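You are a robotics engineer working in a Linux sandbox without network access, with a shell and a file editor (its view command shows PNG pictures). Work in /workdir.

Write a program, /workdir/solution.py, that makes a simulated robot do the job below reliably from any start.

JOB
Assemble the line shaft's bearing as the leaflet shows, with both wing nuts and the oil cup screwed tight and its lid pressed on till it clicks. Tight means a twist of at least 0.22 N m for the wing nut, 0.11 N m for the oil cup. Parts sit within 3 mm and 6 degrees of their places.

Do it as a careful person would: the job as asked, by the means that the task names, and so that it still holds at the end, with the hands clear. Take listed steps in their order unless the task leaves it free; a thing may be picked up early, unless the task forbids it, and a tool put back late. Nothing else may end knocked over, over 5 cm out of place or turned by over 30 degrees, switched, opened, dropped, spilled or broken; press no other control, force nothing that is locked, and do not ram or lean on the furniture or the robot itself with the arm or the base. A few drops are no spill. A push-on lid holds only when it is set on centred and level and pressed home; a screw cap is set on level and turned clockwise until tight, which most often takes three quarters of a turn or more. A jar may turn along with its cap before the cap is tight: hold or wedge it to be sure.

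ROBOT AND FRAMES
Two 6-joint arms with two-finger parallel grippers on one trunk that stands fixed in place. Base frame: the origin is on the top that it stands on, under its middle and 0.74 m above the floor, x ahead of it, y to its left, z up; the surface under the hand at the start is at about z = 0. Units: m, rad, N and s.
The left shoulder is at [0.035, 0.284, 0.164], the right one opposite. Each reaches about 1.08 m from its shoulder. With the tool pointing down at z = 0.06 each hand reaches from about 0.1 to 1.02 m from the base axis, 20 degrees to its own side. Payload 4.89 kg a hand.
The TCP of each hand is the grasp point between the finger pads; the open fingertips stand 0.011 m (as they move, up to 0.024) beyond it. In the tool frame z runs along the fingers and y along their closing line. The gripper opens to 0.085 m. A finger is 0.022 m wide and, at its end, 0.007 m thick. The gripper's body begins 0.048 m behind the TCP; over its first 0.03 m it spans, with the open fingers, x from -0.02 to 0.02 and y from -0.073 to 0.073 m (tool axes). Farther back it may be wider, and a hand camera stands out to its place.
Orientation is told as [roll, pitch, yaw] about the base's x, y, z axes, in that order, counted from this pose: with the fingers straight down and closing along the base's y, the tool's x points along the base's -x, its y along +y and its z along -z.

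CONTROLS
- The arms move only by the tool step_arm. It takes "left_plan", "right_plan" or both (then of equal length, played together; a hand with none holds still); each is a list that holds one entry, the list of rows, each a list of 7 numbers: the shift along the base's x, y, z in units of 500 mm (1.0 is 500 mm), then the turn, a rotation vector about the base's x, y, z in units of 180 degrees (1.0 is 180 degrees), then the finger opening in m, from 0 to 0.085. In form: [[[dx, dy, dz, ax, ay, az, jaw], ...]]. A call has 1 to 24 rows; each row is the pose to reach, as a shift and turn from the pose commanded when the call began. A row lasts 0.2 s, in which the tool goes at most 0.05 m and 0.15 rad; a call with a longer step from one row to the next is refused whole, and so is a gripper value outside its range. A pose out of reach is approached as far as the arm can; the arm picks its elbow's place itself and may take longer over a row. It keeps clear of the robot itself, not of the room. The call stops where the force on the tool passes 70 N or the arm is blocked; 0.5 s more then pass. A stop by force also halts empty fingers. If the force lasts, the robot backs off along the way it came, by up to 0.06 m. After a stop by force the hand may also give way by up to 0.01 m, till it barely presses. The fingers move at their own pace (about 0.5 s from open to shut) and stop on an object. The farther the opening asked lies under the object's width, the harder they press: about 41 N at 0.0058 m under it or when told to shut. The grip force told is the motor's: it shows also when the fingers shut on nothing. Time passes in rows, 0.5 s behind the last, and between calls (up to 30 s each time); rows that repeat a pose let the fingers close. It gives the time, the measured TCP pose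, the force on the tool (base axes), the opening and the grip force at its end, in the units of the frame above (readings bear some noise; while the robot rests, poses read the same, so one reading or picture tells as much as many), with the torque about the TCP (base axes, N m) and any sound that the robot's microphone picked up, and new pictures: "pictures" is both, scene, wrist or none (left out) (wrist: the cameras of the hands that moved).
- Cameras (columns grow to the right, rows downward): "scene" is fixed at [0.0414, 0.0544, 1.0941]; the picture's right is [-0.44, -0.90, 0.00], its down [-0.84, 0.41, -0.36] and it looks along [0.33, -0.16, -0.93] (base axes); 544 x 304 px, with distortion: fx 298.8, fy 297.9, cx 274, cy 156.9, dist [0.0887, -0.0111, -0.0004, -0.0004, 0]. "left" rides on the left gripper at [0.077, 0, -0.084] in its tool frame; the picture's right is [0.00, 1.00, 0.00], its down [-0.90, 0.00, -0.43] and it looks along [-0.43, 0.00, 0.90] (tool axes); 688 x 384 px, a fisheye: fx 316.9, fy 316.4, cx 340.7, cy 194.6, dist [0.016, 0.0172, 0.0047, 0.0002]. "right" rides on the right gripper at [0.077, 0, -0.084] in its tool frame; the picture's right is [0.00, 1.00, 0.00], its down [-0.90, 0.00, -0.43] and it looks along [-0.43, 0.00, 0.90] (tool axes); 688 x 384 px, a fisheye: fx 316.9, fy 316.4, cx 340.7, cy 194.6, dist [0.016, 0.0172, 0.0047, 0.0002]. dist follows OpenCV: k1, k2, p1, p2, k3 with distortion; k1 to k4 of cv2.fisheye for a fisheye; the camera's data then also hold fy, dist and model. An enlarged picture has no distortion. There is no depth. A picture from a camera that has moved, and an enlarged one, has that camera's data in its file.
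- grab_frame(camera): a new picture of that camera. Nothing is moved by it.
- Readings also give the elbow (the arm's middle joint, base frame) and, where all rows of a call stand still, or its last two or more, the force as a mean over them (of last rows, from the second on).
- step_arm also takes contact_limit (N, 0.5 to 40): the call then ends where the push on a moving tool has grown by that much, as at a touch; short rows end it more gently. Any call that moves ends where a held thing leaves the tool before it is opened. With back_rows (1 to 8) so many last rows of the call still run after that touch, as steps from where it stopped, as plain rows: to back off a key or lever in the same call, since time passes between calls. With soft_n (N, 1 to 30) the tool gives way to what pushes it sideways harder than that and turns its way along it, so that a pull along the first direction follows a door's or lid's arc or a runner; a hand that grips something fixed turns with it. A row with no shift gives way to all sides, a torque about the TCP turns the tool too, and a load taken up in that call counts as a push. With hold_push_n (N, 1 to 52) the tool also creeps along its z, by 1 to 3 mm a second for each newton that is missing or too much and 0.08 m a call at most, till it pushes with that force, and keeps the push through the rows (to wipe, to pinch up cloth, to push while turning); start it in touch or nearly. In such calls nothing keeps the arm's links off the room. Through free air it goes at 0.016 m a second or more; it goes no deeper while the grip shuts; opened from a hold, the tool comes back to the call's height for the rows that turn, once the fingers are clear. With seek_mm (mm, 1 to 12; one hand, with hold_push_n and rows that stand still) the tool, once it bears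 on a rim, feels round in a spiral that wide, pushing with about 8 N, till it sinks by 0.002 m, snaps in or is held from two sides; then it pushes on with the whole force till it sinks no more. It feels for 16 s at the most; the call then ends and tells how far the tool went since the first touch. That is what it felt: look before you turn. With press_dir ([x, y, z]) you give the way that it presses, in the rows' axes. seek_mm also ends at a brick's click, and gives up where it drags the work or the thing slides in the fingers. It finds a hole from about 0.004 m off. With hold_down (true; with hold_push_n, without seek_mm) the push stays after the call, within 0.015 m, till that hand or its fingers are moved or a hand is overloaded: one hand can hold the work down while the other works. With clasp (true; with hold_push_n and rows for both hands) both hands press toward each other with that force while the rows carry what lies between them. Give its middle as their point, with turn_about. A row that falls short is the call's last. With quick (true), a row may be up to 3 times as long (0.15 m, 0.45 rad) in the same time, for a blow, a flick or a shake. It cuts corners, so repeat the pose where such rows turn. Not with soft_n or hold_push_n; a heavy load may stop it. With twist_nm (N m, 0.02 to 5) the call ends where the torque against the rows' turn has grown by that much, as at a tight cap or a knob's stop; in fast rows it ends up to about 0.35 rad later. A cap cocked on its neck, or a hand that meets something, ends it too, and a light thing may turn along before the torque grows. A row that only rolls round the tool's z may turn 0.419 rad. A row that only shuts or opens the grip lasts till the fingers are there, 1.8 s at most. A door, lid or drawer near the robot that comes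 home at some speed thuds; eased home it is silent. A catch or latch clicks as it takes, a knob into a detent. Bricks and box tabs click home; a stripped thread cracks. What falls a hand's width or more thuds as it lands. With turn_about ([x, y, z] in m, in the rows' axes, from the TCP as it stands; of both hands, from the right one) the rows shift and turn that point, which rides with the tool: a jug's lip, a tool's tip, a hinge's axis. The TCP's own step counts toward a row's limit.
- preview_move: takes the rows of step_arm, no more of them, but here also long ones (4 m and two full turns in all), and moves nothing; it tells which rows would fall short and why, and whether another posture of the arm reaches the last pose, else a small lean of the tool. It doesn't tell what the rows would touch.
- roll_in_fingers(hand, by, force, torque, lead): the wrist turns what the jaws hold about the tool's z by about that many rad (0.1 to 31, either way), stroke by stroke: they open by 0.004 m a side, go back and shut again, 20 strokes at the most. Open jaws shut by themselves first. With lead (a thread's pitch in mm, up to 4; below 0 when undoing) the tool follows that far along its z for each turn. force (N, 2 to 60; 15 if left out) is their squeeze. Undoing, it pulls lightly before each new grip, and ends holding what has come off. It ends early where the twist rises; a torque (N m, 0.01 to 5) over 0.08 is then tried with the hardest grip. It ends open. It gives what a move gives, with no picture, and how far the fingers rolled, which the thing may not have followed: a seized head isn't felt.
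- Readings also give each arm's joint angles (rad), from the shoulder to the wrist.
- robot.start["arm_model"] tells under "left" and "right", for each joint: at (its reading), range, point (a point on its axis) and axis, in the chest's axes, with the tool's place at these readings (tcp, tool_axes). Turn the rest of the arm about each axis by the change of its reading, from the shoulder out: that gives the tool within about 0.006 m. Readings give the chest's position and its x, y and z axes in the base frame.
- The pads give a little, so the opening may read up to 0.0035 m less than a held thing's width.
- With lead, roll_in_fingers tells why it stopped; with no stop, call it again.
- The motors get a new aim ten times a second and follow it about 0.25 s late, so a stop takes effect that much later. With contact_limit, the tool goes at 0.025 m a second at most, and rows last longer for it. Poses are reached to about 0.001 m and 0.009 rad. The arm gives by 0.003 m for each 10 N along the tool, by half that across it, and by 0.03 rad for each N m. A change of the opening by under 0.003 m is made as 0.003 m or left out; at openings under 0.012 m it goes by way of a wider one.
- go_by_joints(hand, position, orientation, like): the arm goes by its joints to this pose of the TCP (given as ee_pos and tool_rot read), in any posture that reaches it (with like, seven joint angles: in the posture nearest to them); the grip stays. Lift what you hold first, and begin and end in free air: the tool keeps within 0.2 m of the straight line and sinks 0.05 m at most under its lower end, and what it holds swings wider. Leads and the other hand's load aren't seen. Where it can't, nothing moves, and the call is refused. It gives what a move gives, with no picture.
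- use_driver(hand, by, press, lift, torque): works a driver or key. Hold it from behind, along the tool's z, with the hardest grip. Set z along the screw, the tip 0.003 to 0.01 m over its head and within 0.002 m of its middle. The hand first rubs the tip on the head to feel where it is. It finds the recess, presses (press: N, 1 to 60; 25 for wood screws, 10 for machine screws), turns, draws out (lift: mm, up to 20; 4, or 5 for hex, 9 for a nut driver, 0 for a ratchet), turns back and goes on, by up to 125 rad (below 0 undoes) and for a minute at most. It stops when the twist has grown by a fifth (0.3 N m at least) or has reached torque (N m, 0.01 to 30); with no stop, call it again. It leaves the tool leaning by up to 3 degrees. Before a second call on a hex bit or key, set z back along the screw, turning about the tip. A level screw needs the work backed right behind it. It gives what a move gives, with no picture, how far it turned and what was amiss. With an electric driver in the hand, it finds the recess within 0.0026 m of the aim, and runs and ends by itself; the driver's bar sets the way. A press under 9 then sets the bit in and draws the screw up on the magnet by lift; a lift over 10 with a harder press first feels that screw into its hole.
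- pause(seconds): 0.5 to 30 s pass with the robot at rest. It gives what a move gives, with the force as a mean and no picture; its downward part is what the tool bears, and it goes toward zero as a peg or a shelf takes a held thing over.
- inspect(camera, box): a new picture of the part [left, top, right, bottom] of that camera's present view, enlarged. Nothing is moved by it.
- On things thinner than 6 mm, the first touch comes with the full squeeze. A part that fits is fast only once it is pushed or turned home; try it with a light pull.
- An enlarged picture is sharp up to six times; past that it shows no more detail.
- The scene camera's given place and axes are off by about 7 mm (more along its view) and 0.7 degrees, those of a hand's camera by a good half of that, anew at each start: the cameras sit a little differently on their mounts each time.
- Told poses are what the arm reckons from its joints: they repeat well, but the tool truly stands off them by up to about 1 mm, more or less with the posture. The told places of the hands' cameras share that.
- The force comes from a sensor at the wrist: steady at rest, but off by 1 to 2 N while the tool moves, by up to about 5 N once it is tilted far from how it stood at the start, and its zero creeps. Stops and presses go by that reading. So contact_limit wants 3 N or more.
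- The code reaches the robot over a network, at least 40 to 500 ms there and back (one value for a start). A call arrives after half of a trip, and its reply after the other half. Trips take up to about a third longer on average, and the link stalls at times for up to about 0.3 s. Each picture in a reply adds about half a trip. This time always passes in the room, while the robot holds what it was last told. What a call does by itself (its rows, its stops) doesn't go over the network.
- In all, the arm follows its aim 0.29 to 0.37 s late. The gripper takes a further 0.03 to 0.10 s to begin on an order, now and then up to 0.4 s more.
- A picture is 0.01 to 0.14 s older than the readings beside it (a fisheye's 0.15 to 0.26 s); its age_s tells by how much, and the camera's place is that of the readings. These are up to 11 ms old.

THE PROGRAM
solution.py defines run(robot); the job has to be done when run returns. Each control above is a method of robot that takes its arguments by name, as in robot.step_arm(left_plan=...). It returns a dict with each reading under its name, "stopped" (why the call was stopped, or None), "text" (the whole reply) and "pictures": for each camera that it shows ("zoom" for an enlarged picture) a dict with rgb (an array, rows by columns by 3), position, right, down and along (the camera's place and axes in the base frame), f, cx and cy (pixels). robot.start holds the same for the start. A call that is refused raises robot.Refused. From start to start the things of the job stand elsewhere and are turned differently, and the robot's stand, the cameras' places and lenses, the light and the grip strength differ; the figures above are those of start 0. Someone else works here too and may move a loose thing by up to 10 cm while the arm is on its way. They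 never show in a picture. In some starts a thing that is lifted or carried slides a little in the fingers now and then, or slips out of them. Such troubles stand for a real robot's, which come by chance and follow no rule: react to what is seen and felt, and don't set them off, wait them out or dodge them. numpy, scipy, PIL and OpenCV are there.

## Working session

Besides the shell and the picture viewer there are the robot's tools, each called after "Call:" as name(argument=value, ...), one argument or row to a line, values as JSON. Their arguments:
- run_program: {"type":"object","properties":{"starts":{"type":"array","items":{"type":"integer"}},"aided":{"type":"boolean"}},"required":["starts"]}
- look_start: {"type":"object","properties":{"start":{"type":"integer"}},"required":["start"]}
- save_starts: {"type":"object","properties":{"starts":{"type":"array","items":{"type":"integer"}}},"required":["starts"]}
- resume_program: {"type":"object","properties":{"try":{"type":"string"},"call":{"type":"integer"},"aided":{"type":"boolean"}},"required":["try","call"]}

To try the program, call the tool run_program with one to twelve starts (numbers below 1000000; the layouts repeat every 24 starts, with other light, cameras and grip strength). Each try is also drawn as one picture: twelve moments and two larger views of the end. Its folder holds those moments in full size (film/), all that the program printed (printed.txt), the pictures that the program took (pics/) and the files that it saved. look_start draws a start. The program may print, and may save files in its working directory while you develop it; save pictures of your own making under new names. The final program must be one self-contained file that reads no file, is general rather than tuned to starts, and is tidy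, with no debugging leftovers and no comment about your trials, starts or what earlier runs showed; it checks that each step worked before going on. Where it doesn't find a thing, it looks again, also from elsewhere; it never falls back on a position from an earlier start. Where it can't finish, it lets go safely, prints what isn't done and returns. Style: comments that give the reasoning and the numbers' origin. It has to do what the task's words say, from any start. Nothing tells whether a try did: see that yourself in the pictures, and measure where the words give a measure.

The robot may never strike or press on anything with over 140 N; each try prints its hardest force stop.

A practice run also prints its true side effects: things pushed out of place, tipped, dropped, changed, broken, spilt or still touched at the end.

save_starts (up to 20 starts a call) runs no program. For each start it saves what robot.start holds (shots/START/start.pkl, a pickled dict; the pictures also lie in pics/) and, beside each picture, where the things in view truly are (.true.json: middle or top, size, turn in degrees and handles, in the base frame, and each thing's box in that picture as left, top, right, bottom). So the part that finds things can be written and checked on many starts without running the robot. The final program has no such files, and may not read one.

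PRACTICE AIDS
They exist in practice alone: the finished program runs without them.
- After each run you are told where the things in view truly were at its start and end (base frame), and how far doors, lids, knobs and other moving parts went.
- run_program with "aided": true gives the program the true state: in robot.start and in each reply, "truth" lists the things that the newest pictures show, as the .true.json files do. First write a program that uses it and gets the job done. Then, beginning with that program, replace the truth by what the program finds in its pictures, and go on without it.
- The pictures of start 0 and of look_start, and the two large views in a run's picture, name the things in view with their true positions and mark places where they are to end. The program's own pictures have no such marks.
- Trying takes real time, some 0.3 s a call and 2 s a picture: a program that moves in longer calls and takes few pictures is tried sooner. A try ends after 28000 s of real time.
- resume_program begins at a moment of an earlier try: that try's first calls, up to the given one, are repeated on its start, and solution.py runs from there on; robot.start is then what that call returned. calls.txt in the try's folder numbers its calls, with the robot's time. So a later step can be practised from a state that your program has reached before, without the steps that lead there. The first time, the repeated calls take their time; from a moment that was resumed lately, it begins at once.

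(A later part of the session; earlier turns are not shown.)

View /workdir/tmp/v.png

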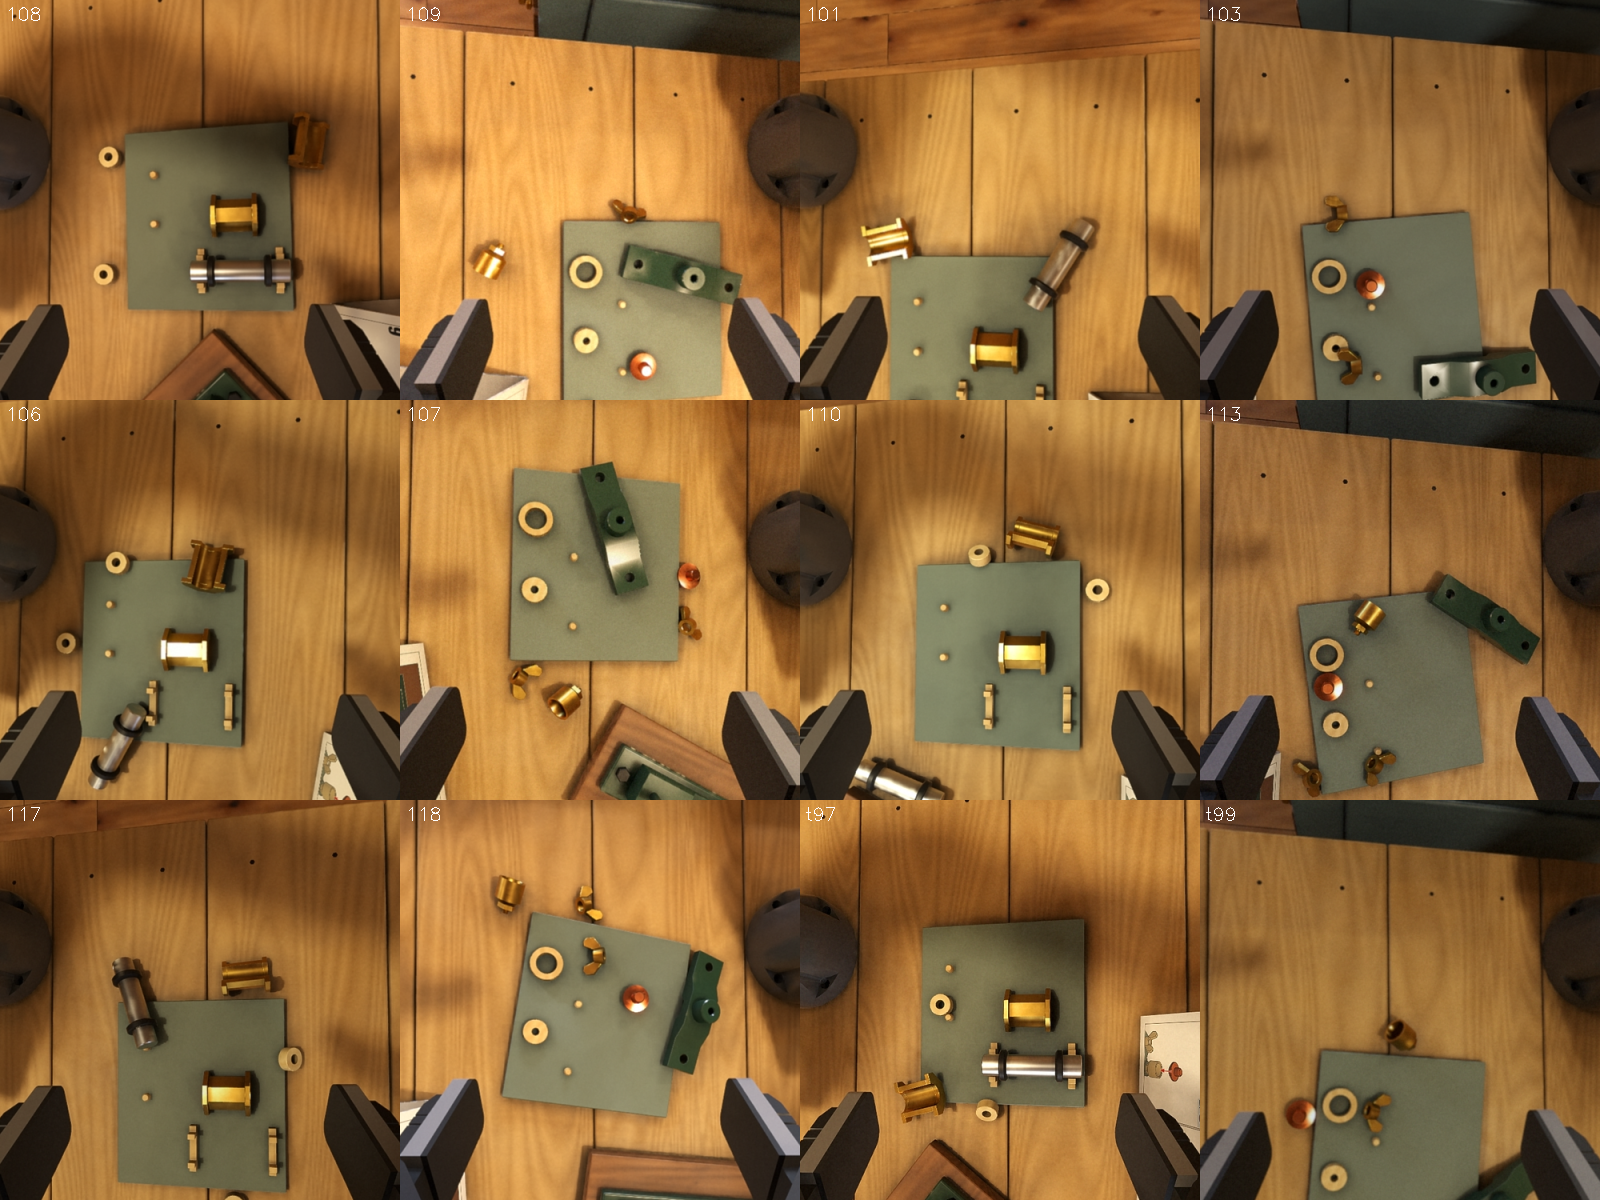

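View /workdir/tmp/w.png

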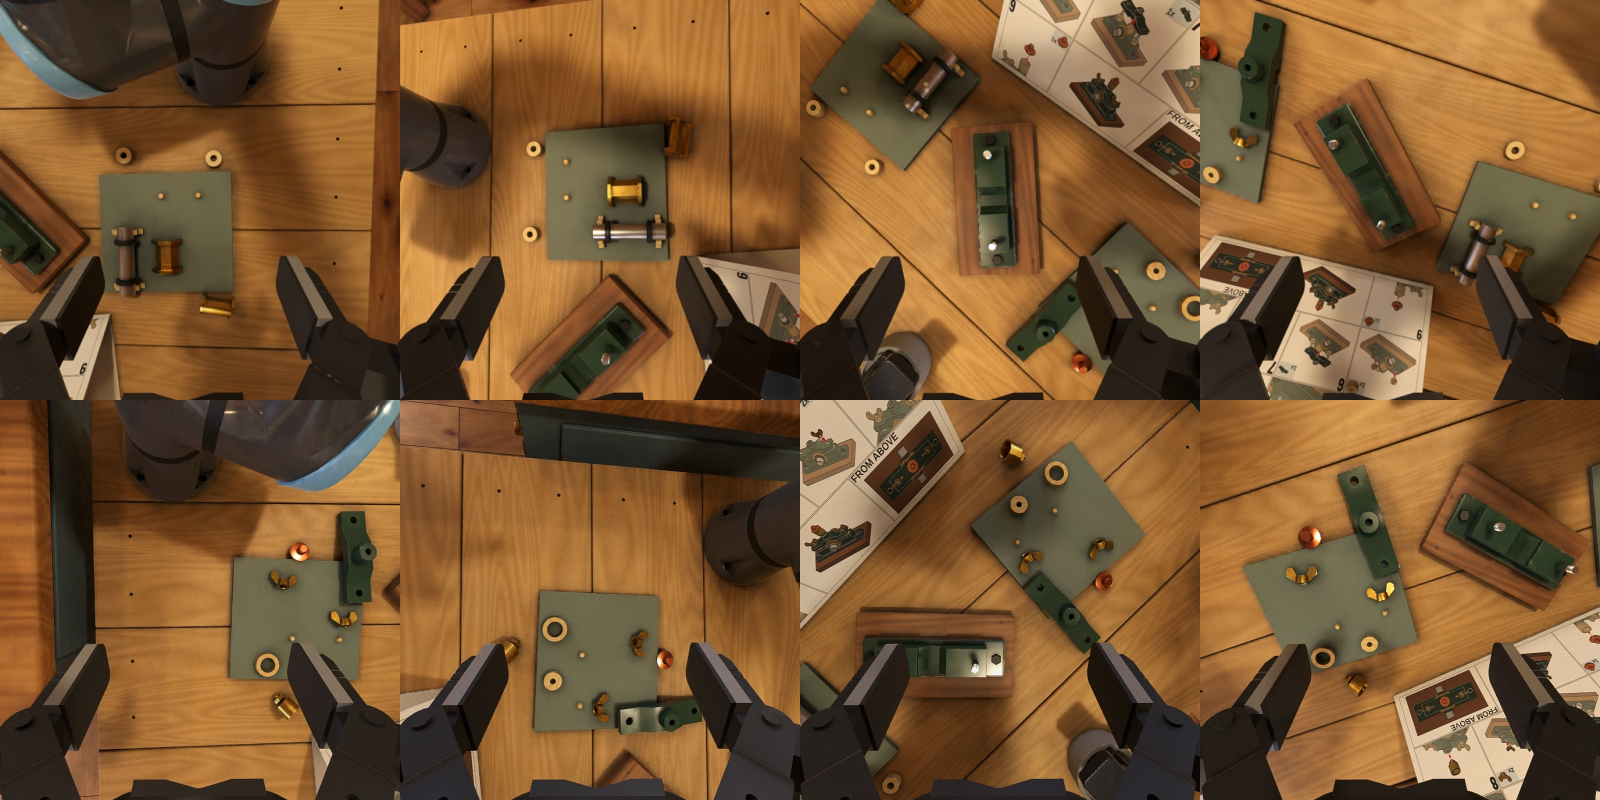

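```bash
cd /workdir && ls && ls dev && wc -l dev/*.py && cat dev/p1_geometry.py dev/p2_models.py
```

```text
dev
lib0.py
pics
runs
shots
solution.py
start0
tmp
ba.py
collect.py
dims.py
off.py
p1_geometry.py
p2_models.py
p3_arm.py
p4_view.py
p5_motion.py
x0.py
   42 dev/ba.py
   42 dev/collect.py
   39 dev/dims.py
   28 dev/off.py
  255 dev/p1_geometry.py
   35 dev/p2_models.py
  157 dev/p3_arm.py
  180 dev/p4_view.py
  245 dev/p5_motion.py
   57 dev/x0.py
 1080 total
import functools

import cv2
import numpy as np
from scipy import ndimage
from scipy.sparse import csgraph
from scipy.spatial.transform import Rotation

MM = 0.001
X, Y, Z = np.eye(3)


# ------------------------------------------------------------------ geometry

def unit(v):
    v = np.asarray(v, float)
    return v / (np.linalg.norm(v, axis=-1, keepdims=True) + 1e-12)


def turn(vector):
    return Rotation.from_rotvec(vector).as_matrix()


def rotvec(R):
    return Rotation.from_matrix(R).as_rotvec()


def pose(R=np.eye(3), p=(0, 0, 0)):
    """A 4 x 4 pose, or a stack of them."""
    R, p = np.asarray(R), np.asarray(p)
    T = np.zeros(np.broadcast_shapes(R.shape[:-2], p.shape[:-1]) + (4, 4))
    T[..., :3, :3], T[..., :3, 3], T[..., 3, 3] = R, p, 1
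    return T


def shift(v):
    return pose(p=v)


def spin(vector):
    return pose(turn(vector))


def inv(T):
    return np.linalg.inv(T)


def apply(T, points):
    """Points carried by a pose; a stack of poses gives a stack of point sets."""
    points = np.asarray(points)
    origin = T[..., :3, 3] if points.ndim == 1 else T[..., None, :3, 3]
    return points @ np.swapaxes(T[..., :3, :3], -1, -2) + origin


def frame(y, z, p=(0, 0, 0)):
    """The pose with this z axis whose y axis lies nearest to the one given."""
    z = unit(z)
    x = unit(np.cross(y, z))
    return pose(np.stack(np.broadcast_arrays(x, np.cross(z, x), z), -1), p)


def angle(a, b):
    return np.arccos(np.clip(np.sum(unit(a) * unit(b), -1), -1, 1))


def gap(A, B):
    """Distance and angle between two poses."""
    return (np.linalg.norm(A[:3, 3] - B[:3, 3]),
            np.linalg.norm(rotvec(A[:3, :3] @ B[:3, :3].T)))


def between(A, B, steps):
    """Poses on the straight way from A (left out) to B."""
    s = np.arange(1, steps + 1)[:, None] / steps
    R = turn(s * rotvec(B[:3, :3] @ A[:3, :3].T)) @ A[:3, :3]
    return pose(R, A[:3, 3] + s * (B[:3, 3] - A[:3, 3]))


def heading(a):
    return np.stack([np.cos(a), np.sin(a), np.zeros_like(a)], -1)


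def circle(count):
    return np.arange(count) * 2 * np.pi / count


# -------------------------------------------------------------------- shapes

def outline_distance(outline, points):
    """Signed distance of 2-d points from a polygon, below zero inside."""
    nearest = np.full(points.shape[:-1], np.inf)
    inside = np.zeros(points.shape[:-1], bool)
    for a, b in zip(outline, np.roll(outline, -1, 0)):
        e, d = b - a, points - a
        s = np.clip(d @ e / (e @ e), 0, 1)
        nearest = np.minimum(nearest, np.linalg.norm(d - s[..., None] * e, axis=-1))
        if e[1]:
            crosses = (a[1] > points[..., 1]) != (b[1] > points[..., 1])
            inside ^= crosses & (d[..., 0] < d[..., 1] * e[0] / e[1])
    return np.where(inside, -nearest, nearest)


class Solid:
    """An outline (mm) drawn out from low to high or, without them, spun about an axis.

    Drawn out along z it is given as (x, y), along y as (x, z); spun, as (radius, height).
    """
    FACETS = 40

    def __init__(self, outline, low=None, high=None, axis='z', at=(0, 0, 0)):
        outline = np.array(outline, float) * MM
        if cv2.contourArea(outline.astype(np.float32), oriented=True) < 0:
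            outline = outline[::-1]
        self.outline = outline
        self.span = None if low is None else (low * MM, high * MM)
        self.order = [0, 1, 2] if axis == 'z' else [0, 2, 1]
        self.at = np.array(at) * MM

    def edges(self):
        """Each edge as its two ends and the normals of the two faces that meet there."""
        o = self.outline
        along = unit(np.roll(o, -1, 0) - o)
        normal = np.stack([along[:, 1], -along[:, 0]], 1)
        found = []
        for a, b, before, n in zip(o, np.roll(o, -1, 0), np.roll(normal, 1, 0), normal):
            if self.span:
                low, high = self.span
                found += [[(*a, low), (*a, high), (*before, 0), (*n, 0)],
                          [(*a, low), (*b, low), (*n, 0), -Z], [(*a, high), (*b, high), (*n, 0), Z]]
                continue
            half = np.pi / self.FACETS
            for t in circle(self.FACETS):
                def spun(v, by):
                    return v[0] * np.cos(t + by), v[0] * np.sin(t + by), v[1]
                if a[0] > 0:
                    found.append([spun(a, -half), spun(a, half), spun(before, 0), spun(n, 0)])
                if a[0] + b[0] > 0 and abs(n[0]) > 0.05:
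                    found.append([spun(a, 0), spun(b, 0), spun(n, -half), spun(n, half)])
        found = np.array(found)[..., self.order]
        found[:, :2] += self.at
        return found

    def distance(self, axes):
        """Signed distance on the grid that three coordinate lists span."""
        u, v, w = (axes[k] - self.at[k] for k in self.order)
        if self.span:
            flat = outline_distance(self.outline, np.stack(np.meshgrid(u, v, indexing='ij'), -1))
            flat = flat[:, :, None].astype(np.float32)
            end = np.maximum(self.span[0] - w, w - self.span[1]).astype(np.float32)
            d = (np.hypot(np.maximum(flat, 0), np.maximum(end, 0))
                 + np.minimum(np.maximum(flat, end), 0))
        else:
            # The axis is no surface, so the outline's points on it are moved past it.
            outline = np.where((self.outline[:, :1] == 0) & [True, False], -1.0, self.outline)
            radius, step = np.hypot(u[:, None], v), 0.1 * MM
            radii = np.arange(0, radius.max() + 2 * step, step)
            table = outline_distance(outline, np.stack(np.meshgrid(radii, w, indexing='ij'), -1))
            d = table.astype(np.float32)[np.rint(radius / step).astype(int)]
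        return d.transpose(self.order)


class Shape:
    """A rigid thing: points along its edges to match with pictures, and a distance grid
    that tells what is hidden and what would collide."""

    def __init__(self, solids, holes=(), voxel=0.5 * MM, spacing=1.0 * MM):
        edges = np.concatenate([s.edges() for s in solids])
        corners = edges[:, :2].reshape(-1, 3)
        self.low, self.high = corners.min(0), corners.max(0)
        self.middle = (self.low + self.high) / 2
        self.radius = np.linalg.norm(corners - self.middle, axis=1).max()
        self.voxel, self.origin = voxel, self.low - 12 * voxel
        axes = [np.arange(a, b + 12.5 * voxel, voxel) for a, b in zip(self.origin, self.high)]
        self.grid = solids[0].distance(axes)
        for s in solids[1:]:
            self.grid = np.minimum(self.grid, s.distance(axes))
        for s in holes:
            self.grid = np.maximum(self.grid, -s.distance(axes))
            rims = s.edges()
            rims[:, 2:] *= -1
            rims[:, 2:, 2] *= -1
            edges = np.concatenate([edges, rims])
        self.grid = np.ascontiguousarray(self.grid)

        a, b, n1, n2 = edges.transpose(1, 0, 2)
        length = np.linalg.norm(b - a, axis=1)
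        count = np.maximum(1, np.rint(length / spacing)).astype(int)
        k = np.repeat(np.arange(len(edges)), count)
        s = np.concatenate([(np.arange(c) + 0.5) / c for c in count])
        points = a[k] + s[:, None] * (b - a)[k]
        outward = unit(n1 + n2)[k]
        # Edges that lie buried where two solids join are dropped.
        keep = ((self.distance(points + 1.2 * voxel * outward) > 0.3 * voxel)
                & (np.abs(self.distance(points)) < voxel))
        k = k[keep]
        self.points, self.outward = points[keep], outward[keep]
        self.tangent, self.normals = unit(b - a)[k], (n1[k], n2[k])
        self.length = (length / count)[k]
        self.sharp = angle(n1, n2)[k] > np.radians(28)
        cell = np.floor(self.points / (self.radius / 6)).astype(int)
        self.skin = self.points[np.unique(cell, axis=0, return_index=True)[1]]

    def distance(self, points):
        """Signed distance from the surface; outside the grid a close lower bound."""
        index = (points.reshape(-1, 3) - self.origin) / self.voxel
        within = np.clip(index, 0, np.array(self.grid.shape) - 1)
        d = ndimage.map_coordinates(self.grid, within.T, order=1, prefilter=False)
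        beyond = np.linalg.norm(index - within, axis=1) * self.voxel
        rim = 12 * self.voxel
        d = np.where(beyond > 0, np.sqrt(d * d + beyond * (beyond + 2 * rim)), d)
        return d.reshape(points.shape[:-1])

    def hides(self, points, eye):
        """Whether the shape stands between each of the points and the eye."""
        ray = unit(eye - points)
        with np.errstate(divide='ignore', invalid='ignore'):
            ends = np.stack([self.low - points, self.high - points]) / ray
        enter = np.maximum(np.nanmax(ends.min(0), 1), 0)
        leave = np.minimum(np.nanmin(ends.max(0), 1), np.linalg.norm(eye - points, axis=1))
        hidden = leave > enter
        s = enter[hidden, None] + (leave - enter)[hidden, None] * np.linspace(0.15, 1, 24) ** 2
        probes = points[hidden, None] + s[..., None] * ray[hidden, None]
        index = np.rint((probes - self.origin) / self.voxel).astype(int)
        hidden[hidden] = (self.grid[tuple(index.transpose(2, 0, 1))] < -0.4 * self.voxel).any(1)
        return hidden

    def visible(self, eye, every=1):
        """Which edge points show from the eye, and which of these lie on a contour."""
        sight = eye - self.points
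        front1, front2 = (np.sum(n * sight, 1) > 0 for n in self.normals)
        contour = front1 != front2
        k = np.flatnonzero(contour | (self.sharp & front1))[::every]
        k = k[~self.hides(self.points[k] + 0.7 * self.voxel * self.outward[k], eye)]
        return k, contour[k]


def box(x, y, z, at=(0, 0, 0)):
    """A block of x by y mm about a middle, between the two heights z."""
    corners = np.array([(-1, -1), (1, -1), (1, 1), (-1, 1)]) * (x / 2, y / 2)
    return Solid(corners, *z, at=at)


def mirrored(half):
    """A whole outline from its half at x above 0."""
    return list(half) + [(-x, z) for x, z in half[::-1]]


def hexagon(radius, start=0.0):
    return radius * heading(circle(6) + start)[:, :2]


def ring(inner, outer, low, high, at=(0, 0, 0)):
    return Solid([(inner, low), (outer, low), (outer, high), (inner, high)], at=at)


def half_octagon(across):
    a, b = across / 2, across / 2 * np.tan(np.pi / 8)
    bore = 12.3 * heading(np.linspace(0, -np.pi, 17))[:, :2]
    return [(-a, 0), (-a, -b), (-b, -a), (b, -a), (a, -b), (a, 0)] + bore.tolist()


@functools.cache
def shapes():
    stud = [(0, 60), (5, 60), (5, 98.6), (4, 100), (0, 100)]
    block = mirrored([(8, 46), (19.3, 57.3), (19.3, 65.2), (76, 65.2), (76, 30)])
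    wing = [(8, 2), (18, 9), (22, 17), (21, 23), (17, 25), (13.5, 23), (7, 10)]
    peg = [(0, 9), (4, 9), (4, 17), (3, 19), (0, 19)]
    return {
        'pedestal': Shape(
            [box(240, 130, (0, 22)), box(208, 55, (22, 35)), Solid(block, -20, 20, 'y')]
            + [Solid(stud, at=(x, 0, 0)) for x in (-60, 60)]
            + [Solid(hexagon(8.7), 31, 38.5, at=(x, 0, 0)) for x in (-91.5, 91.5)], voxel=MM, spacing=1.5 * MM),
        'leaflet': Shape([Solid([(-97, 0), (97, 0), (97, 265), (75, 265)], -210, 210, 'y')], voxel=4 * MM, spacing=4 * MM),
        'brass': Shape([Solid(half_octagon(38), -22, 22, 'y'), Solid(half_octagon(50), 21, 26, 'y'),
                        Solid(half_octagon(50), -26, -21, 'y')]),
        'shaft': Shape([Solid([(0, -55), (11, -55), (12, -54), (12, -34), (18, -34), (18, -28), (12, -28),
                               (12, 28), (18, 28), (18, 34), (12, 34), (12, 54), (11, 55), (0, 55)], axis='y')]),
        'spacer': Shape([ring(5.5, 12, 0, 12)], spacing=0.7 * MM),
        'yoke': Shape([Solid(mirrored([(8, 7), (15, 0), (75, 0), (75, 12), (40, 12), (20, 21)]), -20, 20, 'y'),
                       Solid([(4, 15), (14, 15), (14, 39), (4, 39)])],
                      [Solid([(0, 0), (5.5, 0), (5.5, 12), (0, 12)], at=(x, 0, 0)) for x in (-60, 60)]),
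        'nut': Shape([Solid([(5, 0), (9, 0), (7.8, 11), (5, 11)]), Solid(wing, -2.5, 2.5, 'y'),
                      Solid([(-x, z) for x, z in wing], -2.5, 2.5, 'y')], voxel=0.35 * MM, spacing=0.7 * MM),
        'cup': Shape([Solid([(0, 0), (3.8, 0), (3.8, 7), (8, 7), (8, 12), (15, 15.5), (15, 38), (12.5, 38), (12.5, 18), (0, 18)]),
                      Solid(hexagon(10), 6, 11)], voxel=0.35 * MM, spacing=0.7 * MM),
        'lid': Shape([Solid([(0, 0), (12, 0), (12, 4), (16, 4), (16, 7), (7, 10), (7, 21), (5.5, 23), (0, 23)])],
                     voxel=0.35 * MM, spacing=0.7 * MM),
    }
```

```bash
cd /workdir && cat dev/p3_arm.py dev/p4_view.py
```

```text
# ---------------------------------------------------------------------- arms

# Link lengths, as robot.start['arm_model'] gives them: upper arm, forearm, the offsets of
# upper arm and wrist from the first axis, the wrist's cross link, and wrist to TCP.
UPPER_ARM, FOREARM, UPPER_OFFSET, WRIST_OFFSET, WRIST_LINK, TOOL = (
    0.425, 0.392, 0.138, 0.134, 0.100, 0.242)
DOWN = np.diag([-1.0, 1.0, -1.0])  # the tool's axes at roll = pitch = yaw = 0
WIDE = 0.085
ROW_SHIFT, ROW_TURN = 0.045, 0.14  # just under what one row may do


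def fingertip(jaw):
    """How far the fingertips stand beyond the TCP. They swing on 57.5 mm links, which gives
    the stated 11 mm when open and 24 mm when shut."""
    return np.sqrt(0.0575 ** 2 - (jaw / 2 - 0.0057) ** 2) - 0.033


@functools.lru_cache(64)
def gripper_boxes(jaw):
    """The hand as boxes (pose in the tool frame, half sizes), measured in the other hand's
    pictures. The two pads come first."""
    tip, y = fingertip(jaw), jaw / 2
    swing = (WIDE - jaw) / WIDE

    def link(a, b, width, thickness, s):
        a, b = (np.array([0, s * v[0], v[1]]) for v in (a, b))
        return frame(Y, b - a, (a + b) / 2), (width / 2, thickness / 2, np.linalg.norm(b - a) / 2)

    hinge, knuckle = (y + 0.0075, tip - 0.0445), (y + 0.0255, tip - 0.051)
    outer = (0.0635 - 0.008 * swing, -0.094 + 0.024 * swing)
    links = [((y + 0.0035, tip - 0.0375), (y + 0.0035, tip), 0.022, 0.007),
             ((y + 0.010, tip - 0.040), (y + 0.010, tip - 0.006), 0.015, 0.007),
             ((y + 0.001, tip - 0.0445), (knuckle[0] + 0.004, knuckle[1]), 0.028, 0.015),
             ((0.0132, -0.077), hinge, 0.036, 0.013), (outer, knuckle, 0.026, 0.013)]
    return [link(*v, s) for v in links for s in (1, -1)] + [
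        (shift([0, 0, -0.068]), (0.020, 0.036, 0.020)),  # palm
        (shift([0, 0, -0.130]), (0.038, 0.042, 0.045)),  # body
        (shift([-0.045, 0, -0.104]), (0.010, 0.020, 0.020)),  # plug
        (pose(turn(-0.445 * Y), [0.082, 0, -0.098]), (0.015, 0.022, 0.014))]  # camera


@functools.lru_cache(64)
def gripper_points(jaw):
    """Points on the hand's surface, densest on the fingertips."""
    found = []
    for k, (T, half) in enumerate(gripper_boxes(jaw)):
        spacing = 0.0045 if k < 2 else 0.007 if k < 4 else 0.012 if k < 10 else 0.02
        axes = [np.linspace(-h, h, int(np.ceil(2 * h / spacing)) + 1) for h in half]
        grid = np.stack(np.meshgrid(*axes), -1).reshape(-1, 3)
        found.append(apply(T, grid[(np.abs(grid) > np.array(half) - 1e-6).any(1)]))
    return np.concatenate(found)


def gripper_distance(jaw, points, skip=0):
    """Distance of points (tool frame) from the hand, leaving out its first boxes."""
    nearest = np.full(points.shape[:-1], np.inf)
    for T, half in gripper_boxes(jaw)[skip:]:
        d = np.abs(apply(inv(T), points)) - half
        outside = np.linalg.norm(np.maximum(d, 0), axis=-1)
        nearest = np.minimum(nearest, outside + np.minimum(d.max(-1), 0))
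    return nearest


class Kinematics:
    """One arm in the posture it starts in: elbow up, wrist not flipped."""

    # Spheres along the links: from joint, to joint, radius, count. The joints are numbered
    # as joints() returns them. The first 16 spheres are base, shoulder and upper arm, the
    # last 12 the wrist's end and the hand.
    LINKS = [(0, 1, 0.068, 3), (1, 2, 0.062, 3), (2, 3, 0.056, 10), (3, 4, 0.058, 3),
             (4, 5, 0.043, 10), (5, 6, 0.043, 4), (6, 7, 0.043, 3), (7, 8, 0.042, 5),
             (9, 9, 0.022, 1), (10, 11, 0.022, 3), (12, 13, 0.022, 3)]
    RADII = np.concatenate([[r] * n for _, _, r, n in LINKS])

    def __init__(self, start, name):
        model = start['arm_model'][name]
        self.side = -1 if name == 'left' else 1
        self.base = np.array(start['chest position']) + model['point'][0]
        self.limits = np.delete(np.array(model['range']), 2, 0) + [0.03, -0.03]
        # Stay clear of the stretched elbow and of the wrist's singular postures.
        self.limits[2, 0], self.limits[4] = 0.3, (0.25, np.pi - 0.25)

    def joints(self, q):
        """The tool's pose, and the joints' places from the foot to the fingers."""
        q = np.moveaxis(np.asarray(q), -1, 0)[..., None]
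        ahead = heading(self.side * q[0][..., 0])
        across = np.cross(Z, ahead)
        aside = self.side * across

        def leaning(a):
            return ahead * np.sin(a) + Z * np.cos(a)

        pitch = q[1] + q[2] - q[3]
        link = leaning(pitch + np.pi / 2)
        z = -leaning(pitch) * np.sin(q[4]) + aside * np.cos(q[4])
        x = -link * np.cos(q[5]) - self.side * np.cross(z, link) * np.sin(q[5])
        y = np.cross(z, x)
        shoulder = self.base + UPPER_OFFSET * aside
        elbow = shoulder + UPPER_ARM * leaning(q[1])
        inner = elbow - 0.131 * aside
        wrist = inner + FOREARM * leaning(q[1] + q[2])
        cross = wrist + (WRIST_OFFSET - 0.007) * aside
        hub = cross + WRIST_LINK * link
        tcp = hub + TOOL * z
        places = [self.base * (1, 1, 0.2) + 0 * z, self.base + 0 * z, shoulder, elbow, inner,
                  wrist, cross, hub, tcp - 0.1 * z, tcp + 0.08 * x - 0.098 * z,
                  tcp + 0.05 * y - 0.075 * z, tcp + 0.03 * y,
                  tcp - 0.05 * y - 0.075 * z, tcp - 0.03 * y]
        return pose(np.stack([x, y, z], -1), tcp), places

    def spheres(self, q):
        T, at = self.joints(q)
        return T, np.stack([at[a] + s * (at[b] - at[a]) for a, b, _, n in self.LINKS
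                            for s in np.linspace(0, 1, n)], -2)

    def allowed(self, q):
        """Within the joints' ranges, with the wrist ahead of the first axis."""
        pitch = q[..., 1] + q[..., 2] - q[..., 3]
        reach = (UPPER_ARM * np.sin(q[..., 1]) + FOREARM * np.sin(q[..., 1] + q[..., 2])
                 + WRIST_LINK * np.cos(pitch))
        return ((q > self.limits[:, 0]) & (q < self.limits[:, 1])).all(-1) & (reach > 0.05)

    def solve(self, T):
        """Joint angles for tool poses; not a number where there are none."""
        x, z = T[..., :3, 0], T[..., :3, 2]
        hub = T[..., :3, 3] - TOOL * z - self.base
        with np.errstate(invalid='ignore'):
            reach = np.sqrt(hub[..., 0] ** 2 + hub[..., 1] ** 2 - WRIST_OFFSET ** 2)
            yaw = np.arctan2(hub[..., 1], hub[..., 0]) - np.arctan2(self.side * WRIST_OFFSET, reach)
            ahead = heading(yaw)
            bend = np.arccos(self.side * np.sum(np.cross(Z, ahead) * z, -1))
            pitch = np.arctan2(-np.sum(z * ahead, -1), -z[..., 2])
            link = ahead * np.cos(pitch)[..., None] - Z * np.sin(pitch)[..., None]
            roll = self.side * np.arctan2(-np.sum(x * np.cross(z, link), -1), -np.sum(x * link, -1))
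            u, v = reach - WRIST_LINK * np.cos(pitch), hub[..., 2] + WRIST_LINK * np.sin(pitch)
            elbow = np.arccos((u * u + v * v - UPPER_ARM ** 2 - FOREARM ** 2)
                              / (2 * UPPER_ARM * FOREARM))
            lift = np.arctan2(u, v) - np.arctan2(FOREARM * np.sin(elbow),
                                                 UPPER_ARM + FOREARM * np.cos(elbow))
        q = np.stack([self.side * yaw, lift, elbow, lift + elbow - pitch, bend, roll], -1)
        return np.where(self.allowed(q)[..., None], q, np.nan)

    def self_clearance(self, spheres):
        """How far the arm is from where the robot refuses to fold it further. The spare
        gaps are those at which preview_move begins to object."""
        least = np.inf
        for a, b, spare in ((slice(32, None), slice(0, 16), 0.025), (slice(24, 32), slice(0, 3), 0.042),
                            (slice(40, None), slice(19, 28), 0.02)):
            d = np.linalg.norm(spheres[..., a, None, :] - spheres[..., None, b, :], axis=-1)
            d -= self.RADII[a, None] + self.RADII[b] + spare
            least = np.minimum(least, d.min((-1, -2)))
        return least


LENS = frame([-0.9025, 0, -0.4307], [-0.4307, 0, 0.9025], [0.077, 0, -0.0845])


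# ------------------------------------------------------- pictures and fitting

class View:
    """An enlarged picture from a hand's camera, with where the hand stood."""

    def __init__(self, picture, arm):
        self.rgb, self.arm = picture['rgb'], arm
        self.f, self.centre = picture['f'], np.array([picture['cx'], picture['cy']])
        self.told = frame(picture['down'], picture['along'], picture['position'])
        self.hands = [(a.tool.copy(), a.width) for a in (arm, arm.other)]
        self.tool = self.hands[0][0]
        self.slopes = {}

    @property
    def T(self):
        return self.told @ self.arm.mount

    @property
    def eye(self):
        return self.T[:3, 3]

    def project(self, points):
        local = apply(inv(self.T), points)
        return self.f * local[..., :2] / np.maximum(local[..., 2:], 1e-3) + self.centre

    def rays(self, pixels):
        local = (np.asarray(pixels, float) - self.centre) / self.f
        return unit(np.concatenate([local, np.ones_like(local[..., :1])], -1)) @ self.T[:3, :3].T

    def ground(self, pixels, height):
        """Where the pixels' rays meet a level plane."""
        rays = self.rays(pixels)
        return self.eye + rays * (height - self.eye[2]) / np.minimum(rays[..., 2:], -1e-3)

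    def shows(self, points):
        """Whether points lie in the picture with neither hand before them."""
        pixels = self.project(points)
        seen = ((pixels > 3) & (pixels < np.array(self.rgb.shape[1::-1]) - 4)).all(-1)
        return seen & ~hands_hide(self.hands, self.eye, points)

    def slope(self, level):
        """The colour gradients of the picture halved so many times."""
        if level not in self.slopes:
            image = self.rgb.astype(np.float32)
            for _ in range(level):
                image = cv2.pyrDown(image)
            self.slopes[level] = colour_slopes(image)
        return self.slopes[level]


def hands_hide(hands, eye, points):
    """Whether a finger or palm of the hands (pose, opening) is between eye and points."""
    hidden = np.zeros(points.shape[:-1], bool)
    for tool, jaw in hands:
        own = np.linalg.norm(apply(inv(tool), eye) - LENS[:3, 3]) < 0.02
        for T, half in gripper_boxes(jaw)[:11 if own else None]:
            back = inv(tool @ T)
            start = apply(back, eye)
            ray = apply(back, points) - start + 1e-12
            a, b = (-np.array(half) - start) / ray, (half - start) / ray
            enter, leave = np.minimum(a, b).max(-1), np.maximum(a, b).min(-1)
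            hidden |= (enter < leave) & (enter < 0.995) & (leave > 0)
    return hidden


def colour_slopes(image):
    """Gradients of log brightness and of two log colour ratios. Logarithms make them
    independent of the exposure; the ratios count more because shadows hardly change them."""
    mix = np.array([[1 / 3, 1 / 3, 1 / 3], [2.5, -2.5, 0], [0, 1.5, -1.5]], np.float32)
    logs = cv2.transform(np.log(cv2.GaussianBlur(image, (0, 0), 0.9) + 10), mix)
    return [cv2.Sobel(logs, cv2.CV_32F, *d, scale=1 / 8) for d in ((1, 0), (0, 1))]


def sample(image, pixels):
    pixels = np.asarray(pixels, np.float32)
    return cv2.remap(image, pixels[..., 0], pixels[..., 1], cv2.INTER_LINEAR,
                     borderMode=cv2.BORDER_REPLICATE)


FAINT = 0.035  # a colour gradient, per pixel, between wood grain and a part's edge


class Edges:
    """The edges of a shape that one view should show."""

    def __init__(self, view, shape, T, others=(), most=260):
        self.view = view
        every = max(1, int(np.count_nonzero(shape.sharp) / (2.2 * most)))
        k, contour = shape.visible(apply(inv(T), view.eye), every)
        world = apply(T, shape.points[k])
        seen = view.shows(world)
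        for other in others:
            back = inv(other.T)
            seen[seen] = ~other.shape.hides(apply(back, world[seen]), apply(back, view.eye))
        self.share = seen.mean() if len(k) else 0.0
        self.index, self.contour = k[seen], contour[seen]
        self.points, self.tangent = shape.points[self.index], shape.tangent[self.index]
        self.weight = shape.length[self.index] * np.where(self.contour, 1.0, 0.6)
        self.weight /= max(self.weight.sum(), 1e-9)

    def search(self, T, reach):
        """Look to both sides of each edge point for the picture's edge. Gives the points, the
        way across them, how far along that the edge lies, and how clear it is (0 to 1)."""
        view = self.view
        points = apply(T, self.points)
        across = unit(np.cross(self.tangent @ T[:3, :3].T, points - view.eye))
        pixels = view.project(points)
        step = view.project(points + reach * across) - pixels
        size = np.median(np.linalg.norm(step, axis=1))
        level = int(np.clip(np.log2(size / 3.0), 0, 3))
        s = np.linspace(-1, 1, 17)
        where = (pixels[:, None] + s[:, None] * step[:, None]) / 2 ** level
        gx, gy = (sample(g, where) for g in view.slope(level))
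        nx, ny = unit(step).T[:, :, None, None]
        normal = np.sum((gx * nx + gy * ny) ** 2, -1)
        total = np.sum(gx * gx + gy * gy, -1)
        strength = np.sqrt(normal)
        clear = (normal / (total + 1e-9)) ** 3 * normal / (normal + FAINT ** 2)
        left, mid, right = strength[:, :-2], strength[:, 1:-1], strength[:, 2:]
        merit = clear[:, 1:-1] * ((mid >= left) & (mid >= right)) * np.exp(-1.5 * s[1:-1] ** 2)
        rows, best = np.arange(len(points)), (merit * mid ** 0.3).argmax(1)
        a, b, c = left[rows, best], mid[rows, best], right[rows, best]
        fine = np.clip((c - a) / (2 * (2 * b - a - c) + 1e-9), -0.5, 0.5)
        return points, across, (s[best + 1] + fine / 8) * reach, merit[rows, best]


def fit(things, views, reaches, others=(), calibrate=False, wobble=0.4 * MM):
    """Move the things till their edges lie on the pictures' edges.

    Each thing has a shape, a pose T and 'leeway': how far its pose may stray from where it
    began, as three angles and three shifts in its own axes. Every view may be off by about
    'wobble', as the arms' reckoning is. With 'calibrate' the cameras' mounts are fitted too.
    Sets each thing's 'match', the mean clearness of its edges.
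    """
    arms = list({v.arm.name: v.arm for v in views}.values()) if calibrate else []
    first_view, first_arm = 6 * len(things), 6 * len(things) + 3 * len(views)
    leeway = np.concatenate([t.leeway for t in things] + [[wobble] * 3] * len(views)
                            + [[0.01] * 3 + [0.005] * 3] * len(arms))
    state = np.zeros(len(leeway))
    state[first_arm:] = [x for a in arms for x in (*rotvec(a.mount[:3, :3]), *a.mount[:3, 3])]
    for n, reach in enumerate(reaches):
        if n % 3 == 0:
            pairs = [(i, j, Edges(v, t.shape, t.T, [o for o in others if o is not t]))
                     for i, t in enumerate(things) for j, v in enumerate(views)]
            pairs = [p for p in pairs if len(p[2].points) >= 12]
        if not pairs:
            break
        rows, offsets, weights, matches = [], [], [], np.zeros((len(things), 2))
        for i, j, edges in pairs:
            thing, slot = things[i], slice(first_view + 3 * j, first_view + 3 * j + 3)
            points, across, offset, clear = edges.search(shift(state[slot]) @ thing.T, reach)
            row = np.zeros((len(points), len(state)))
            local = across @ thing.T[:3, :3]
            row[:, 6 * i:6 * i + 6] = np.hstack([np.cross(edges.points - thing.shape.middle, local), local])
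            row[:, slot] = across
            if calibrate:
                k, T = first_arm + 6 * arms.index(views[j].arm), views[j].T
                local = across @ T[:3, :3]
                row[:, k:k + 6] = -np.hstack([np.cross(apply(inv(T), points), local), local])
            rows.append(row)
            offsets.append(offset)
            # Neighbouring points err alike, so a whole outline counts as 60 readings.
            weights.append(60 * edges.share * edges.weight * clear / (0.3 * reach) ** 2)
            matches[i] += edges.share * (edges.weight @ clear), edges.share
        J, r, w = np.concatenate(rows), np.concatenate(offsets), np.concatenate(weights)
        step = np.zeros(len(state))
        for scale in (1.0, 0.4, 0.25):
            trust = w / (1 + ((r - J @ step) / (scale * reach)) ** 2)
            step = np.linalg.solve(J.T @ (J * trust[:, None]) + np.diag(leeway ** -2.0),
                                   J.T @ (trust * r) - state / leeway ** 2)
        state += step
        for thing, d, (total, share) in zip(things, step[:first_view].reshape(-1, 6), matches):
            middle = thing.shape.middle
            thing.T = thing.T @ shift(middle + d[3:]) @ spin(d[:3]) @ shift(-middle)
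            thing.match, thing.shown = total / max(share, 1e-6), share
        for arm, d in zip(arms, step[first_arm:].reshape(-1, 6)):
            arm.mount = arm.mount @ pose(turn(d[:3]), d[3:])
    return state[first_view:first_arm].reshape(-1, 3)
```

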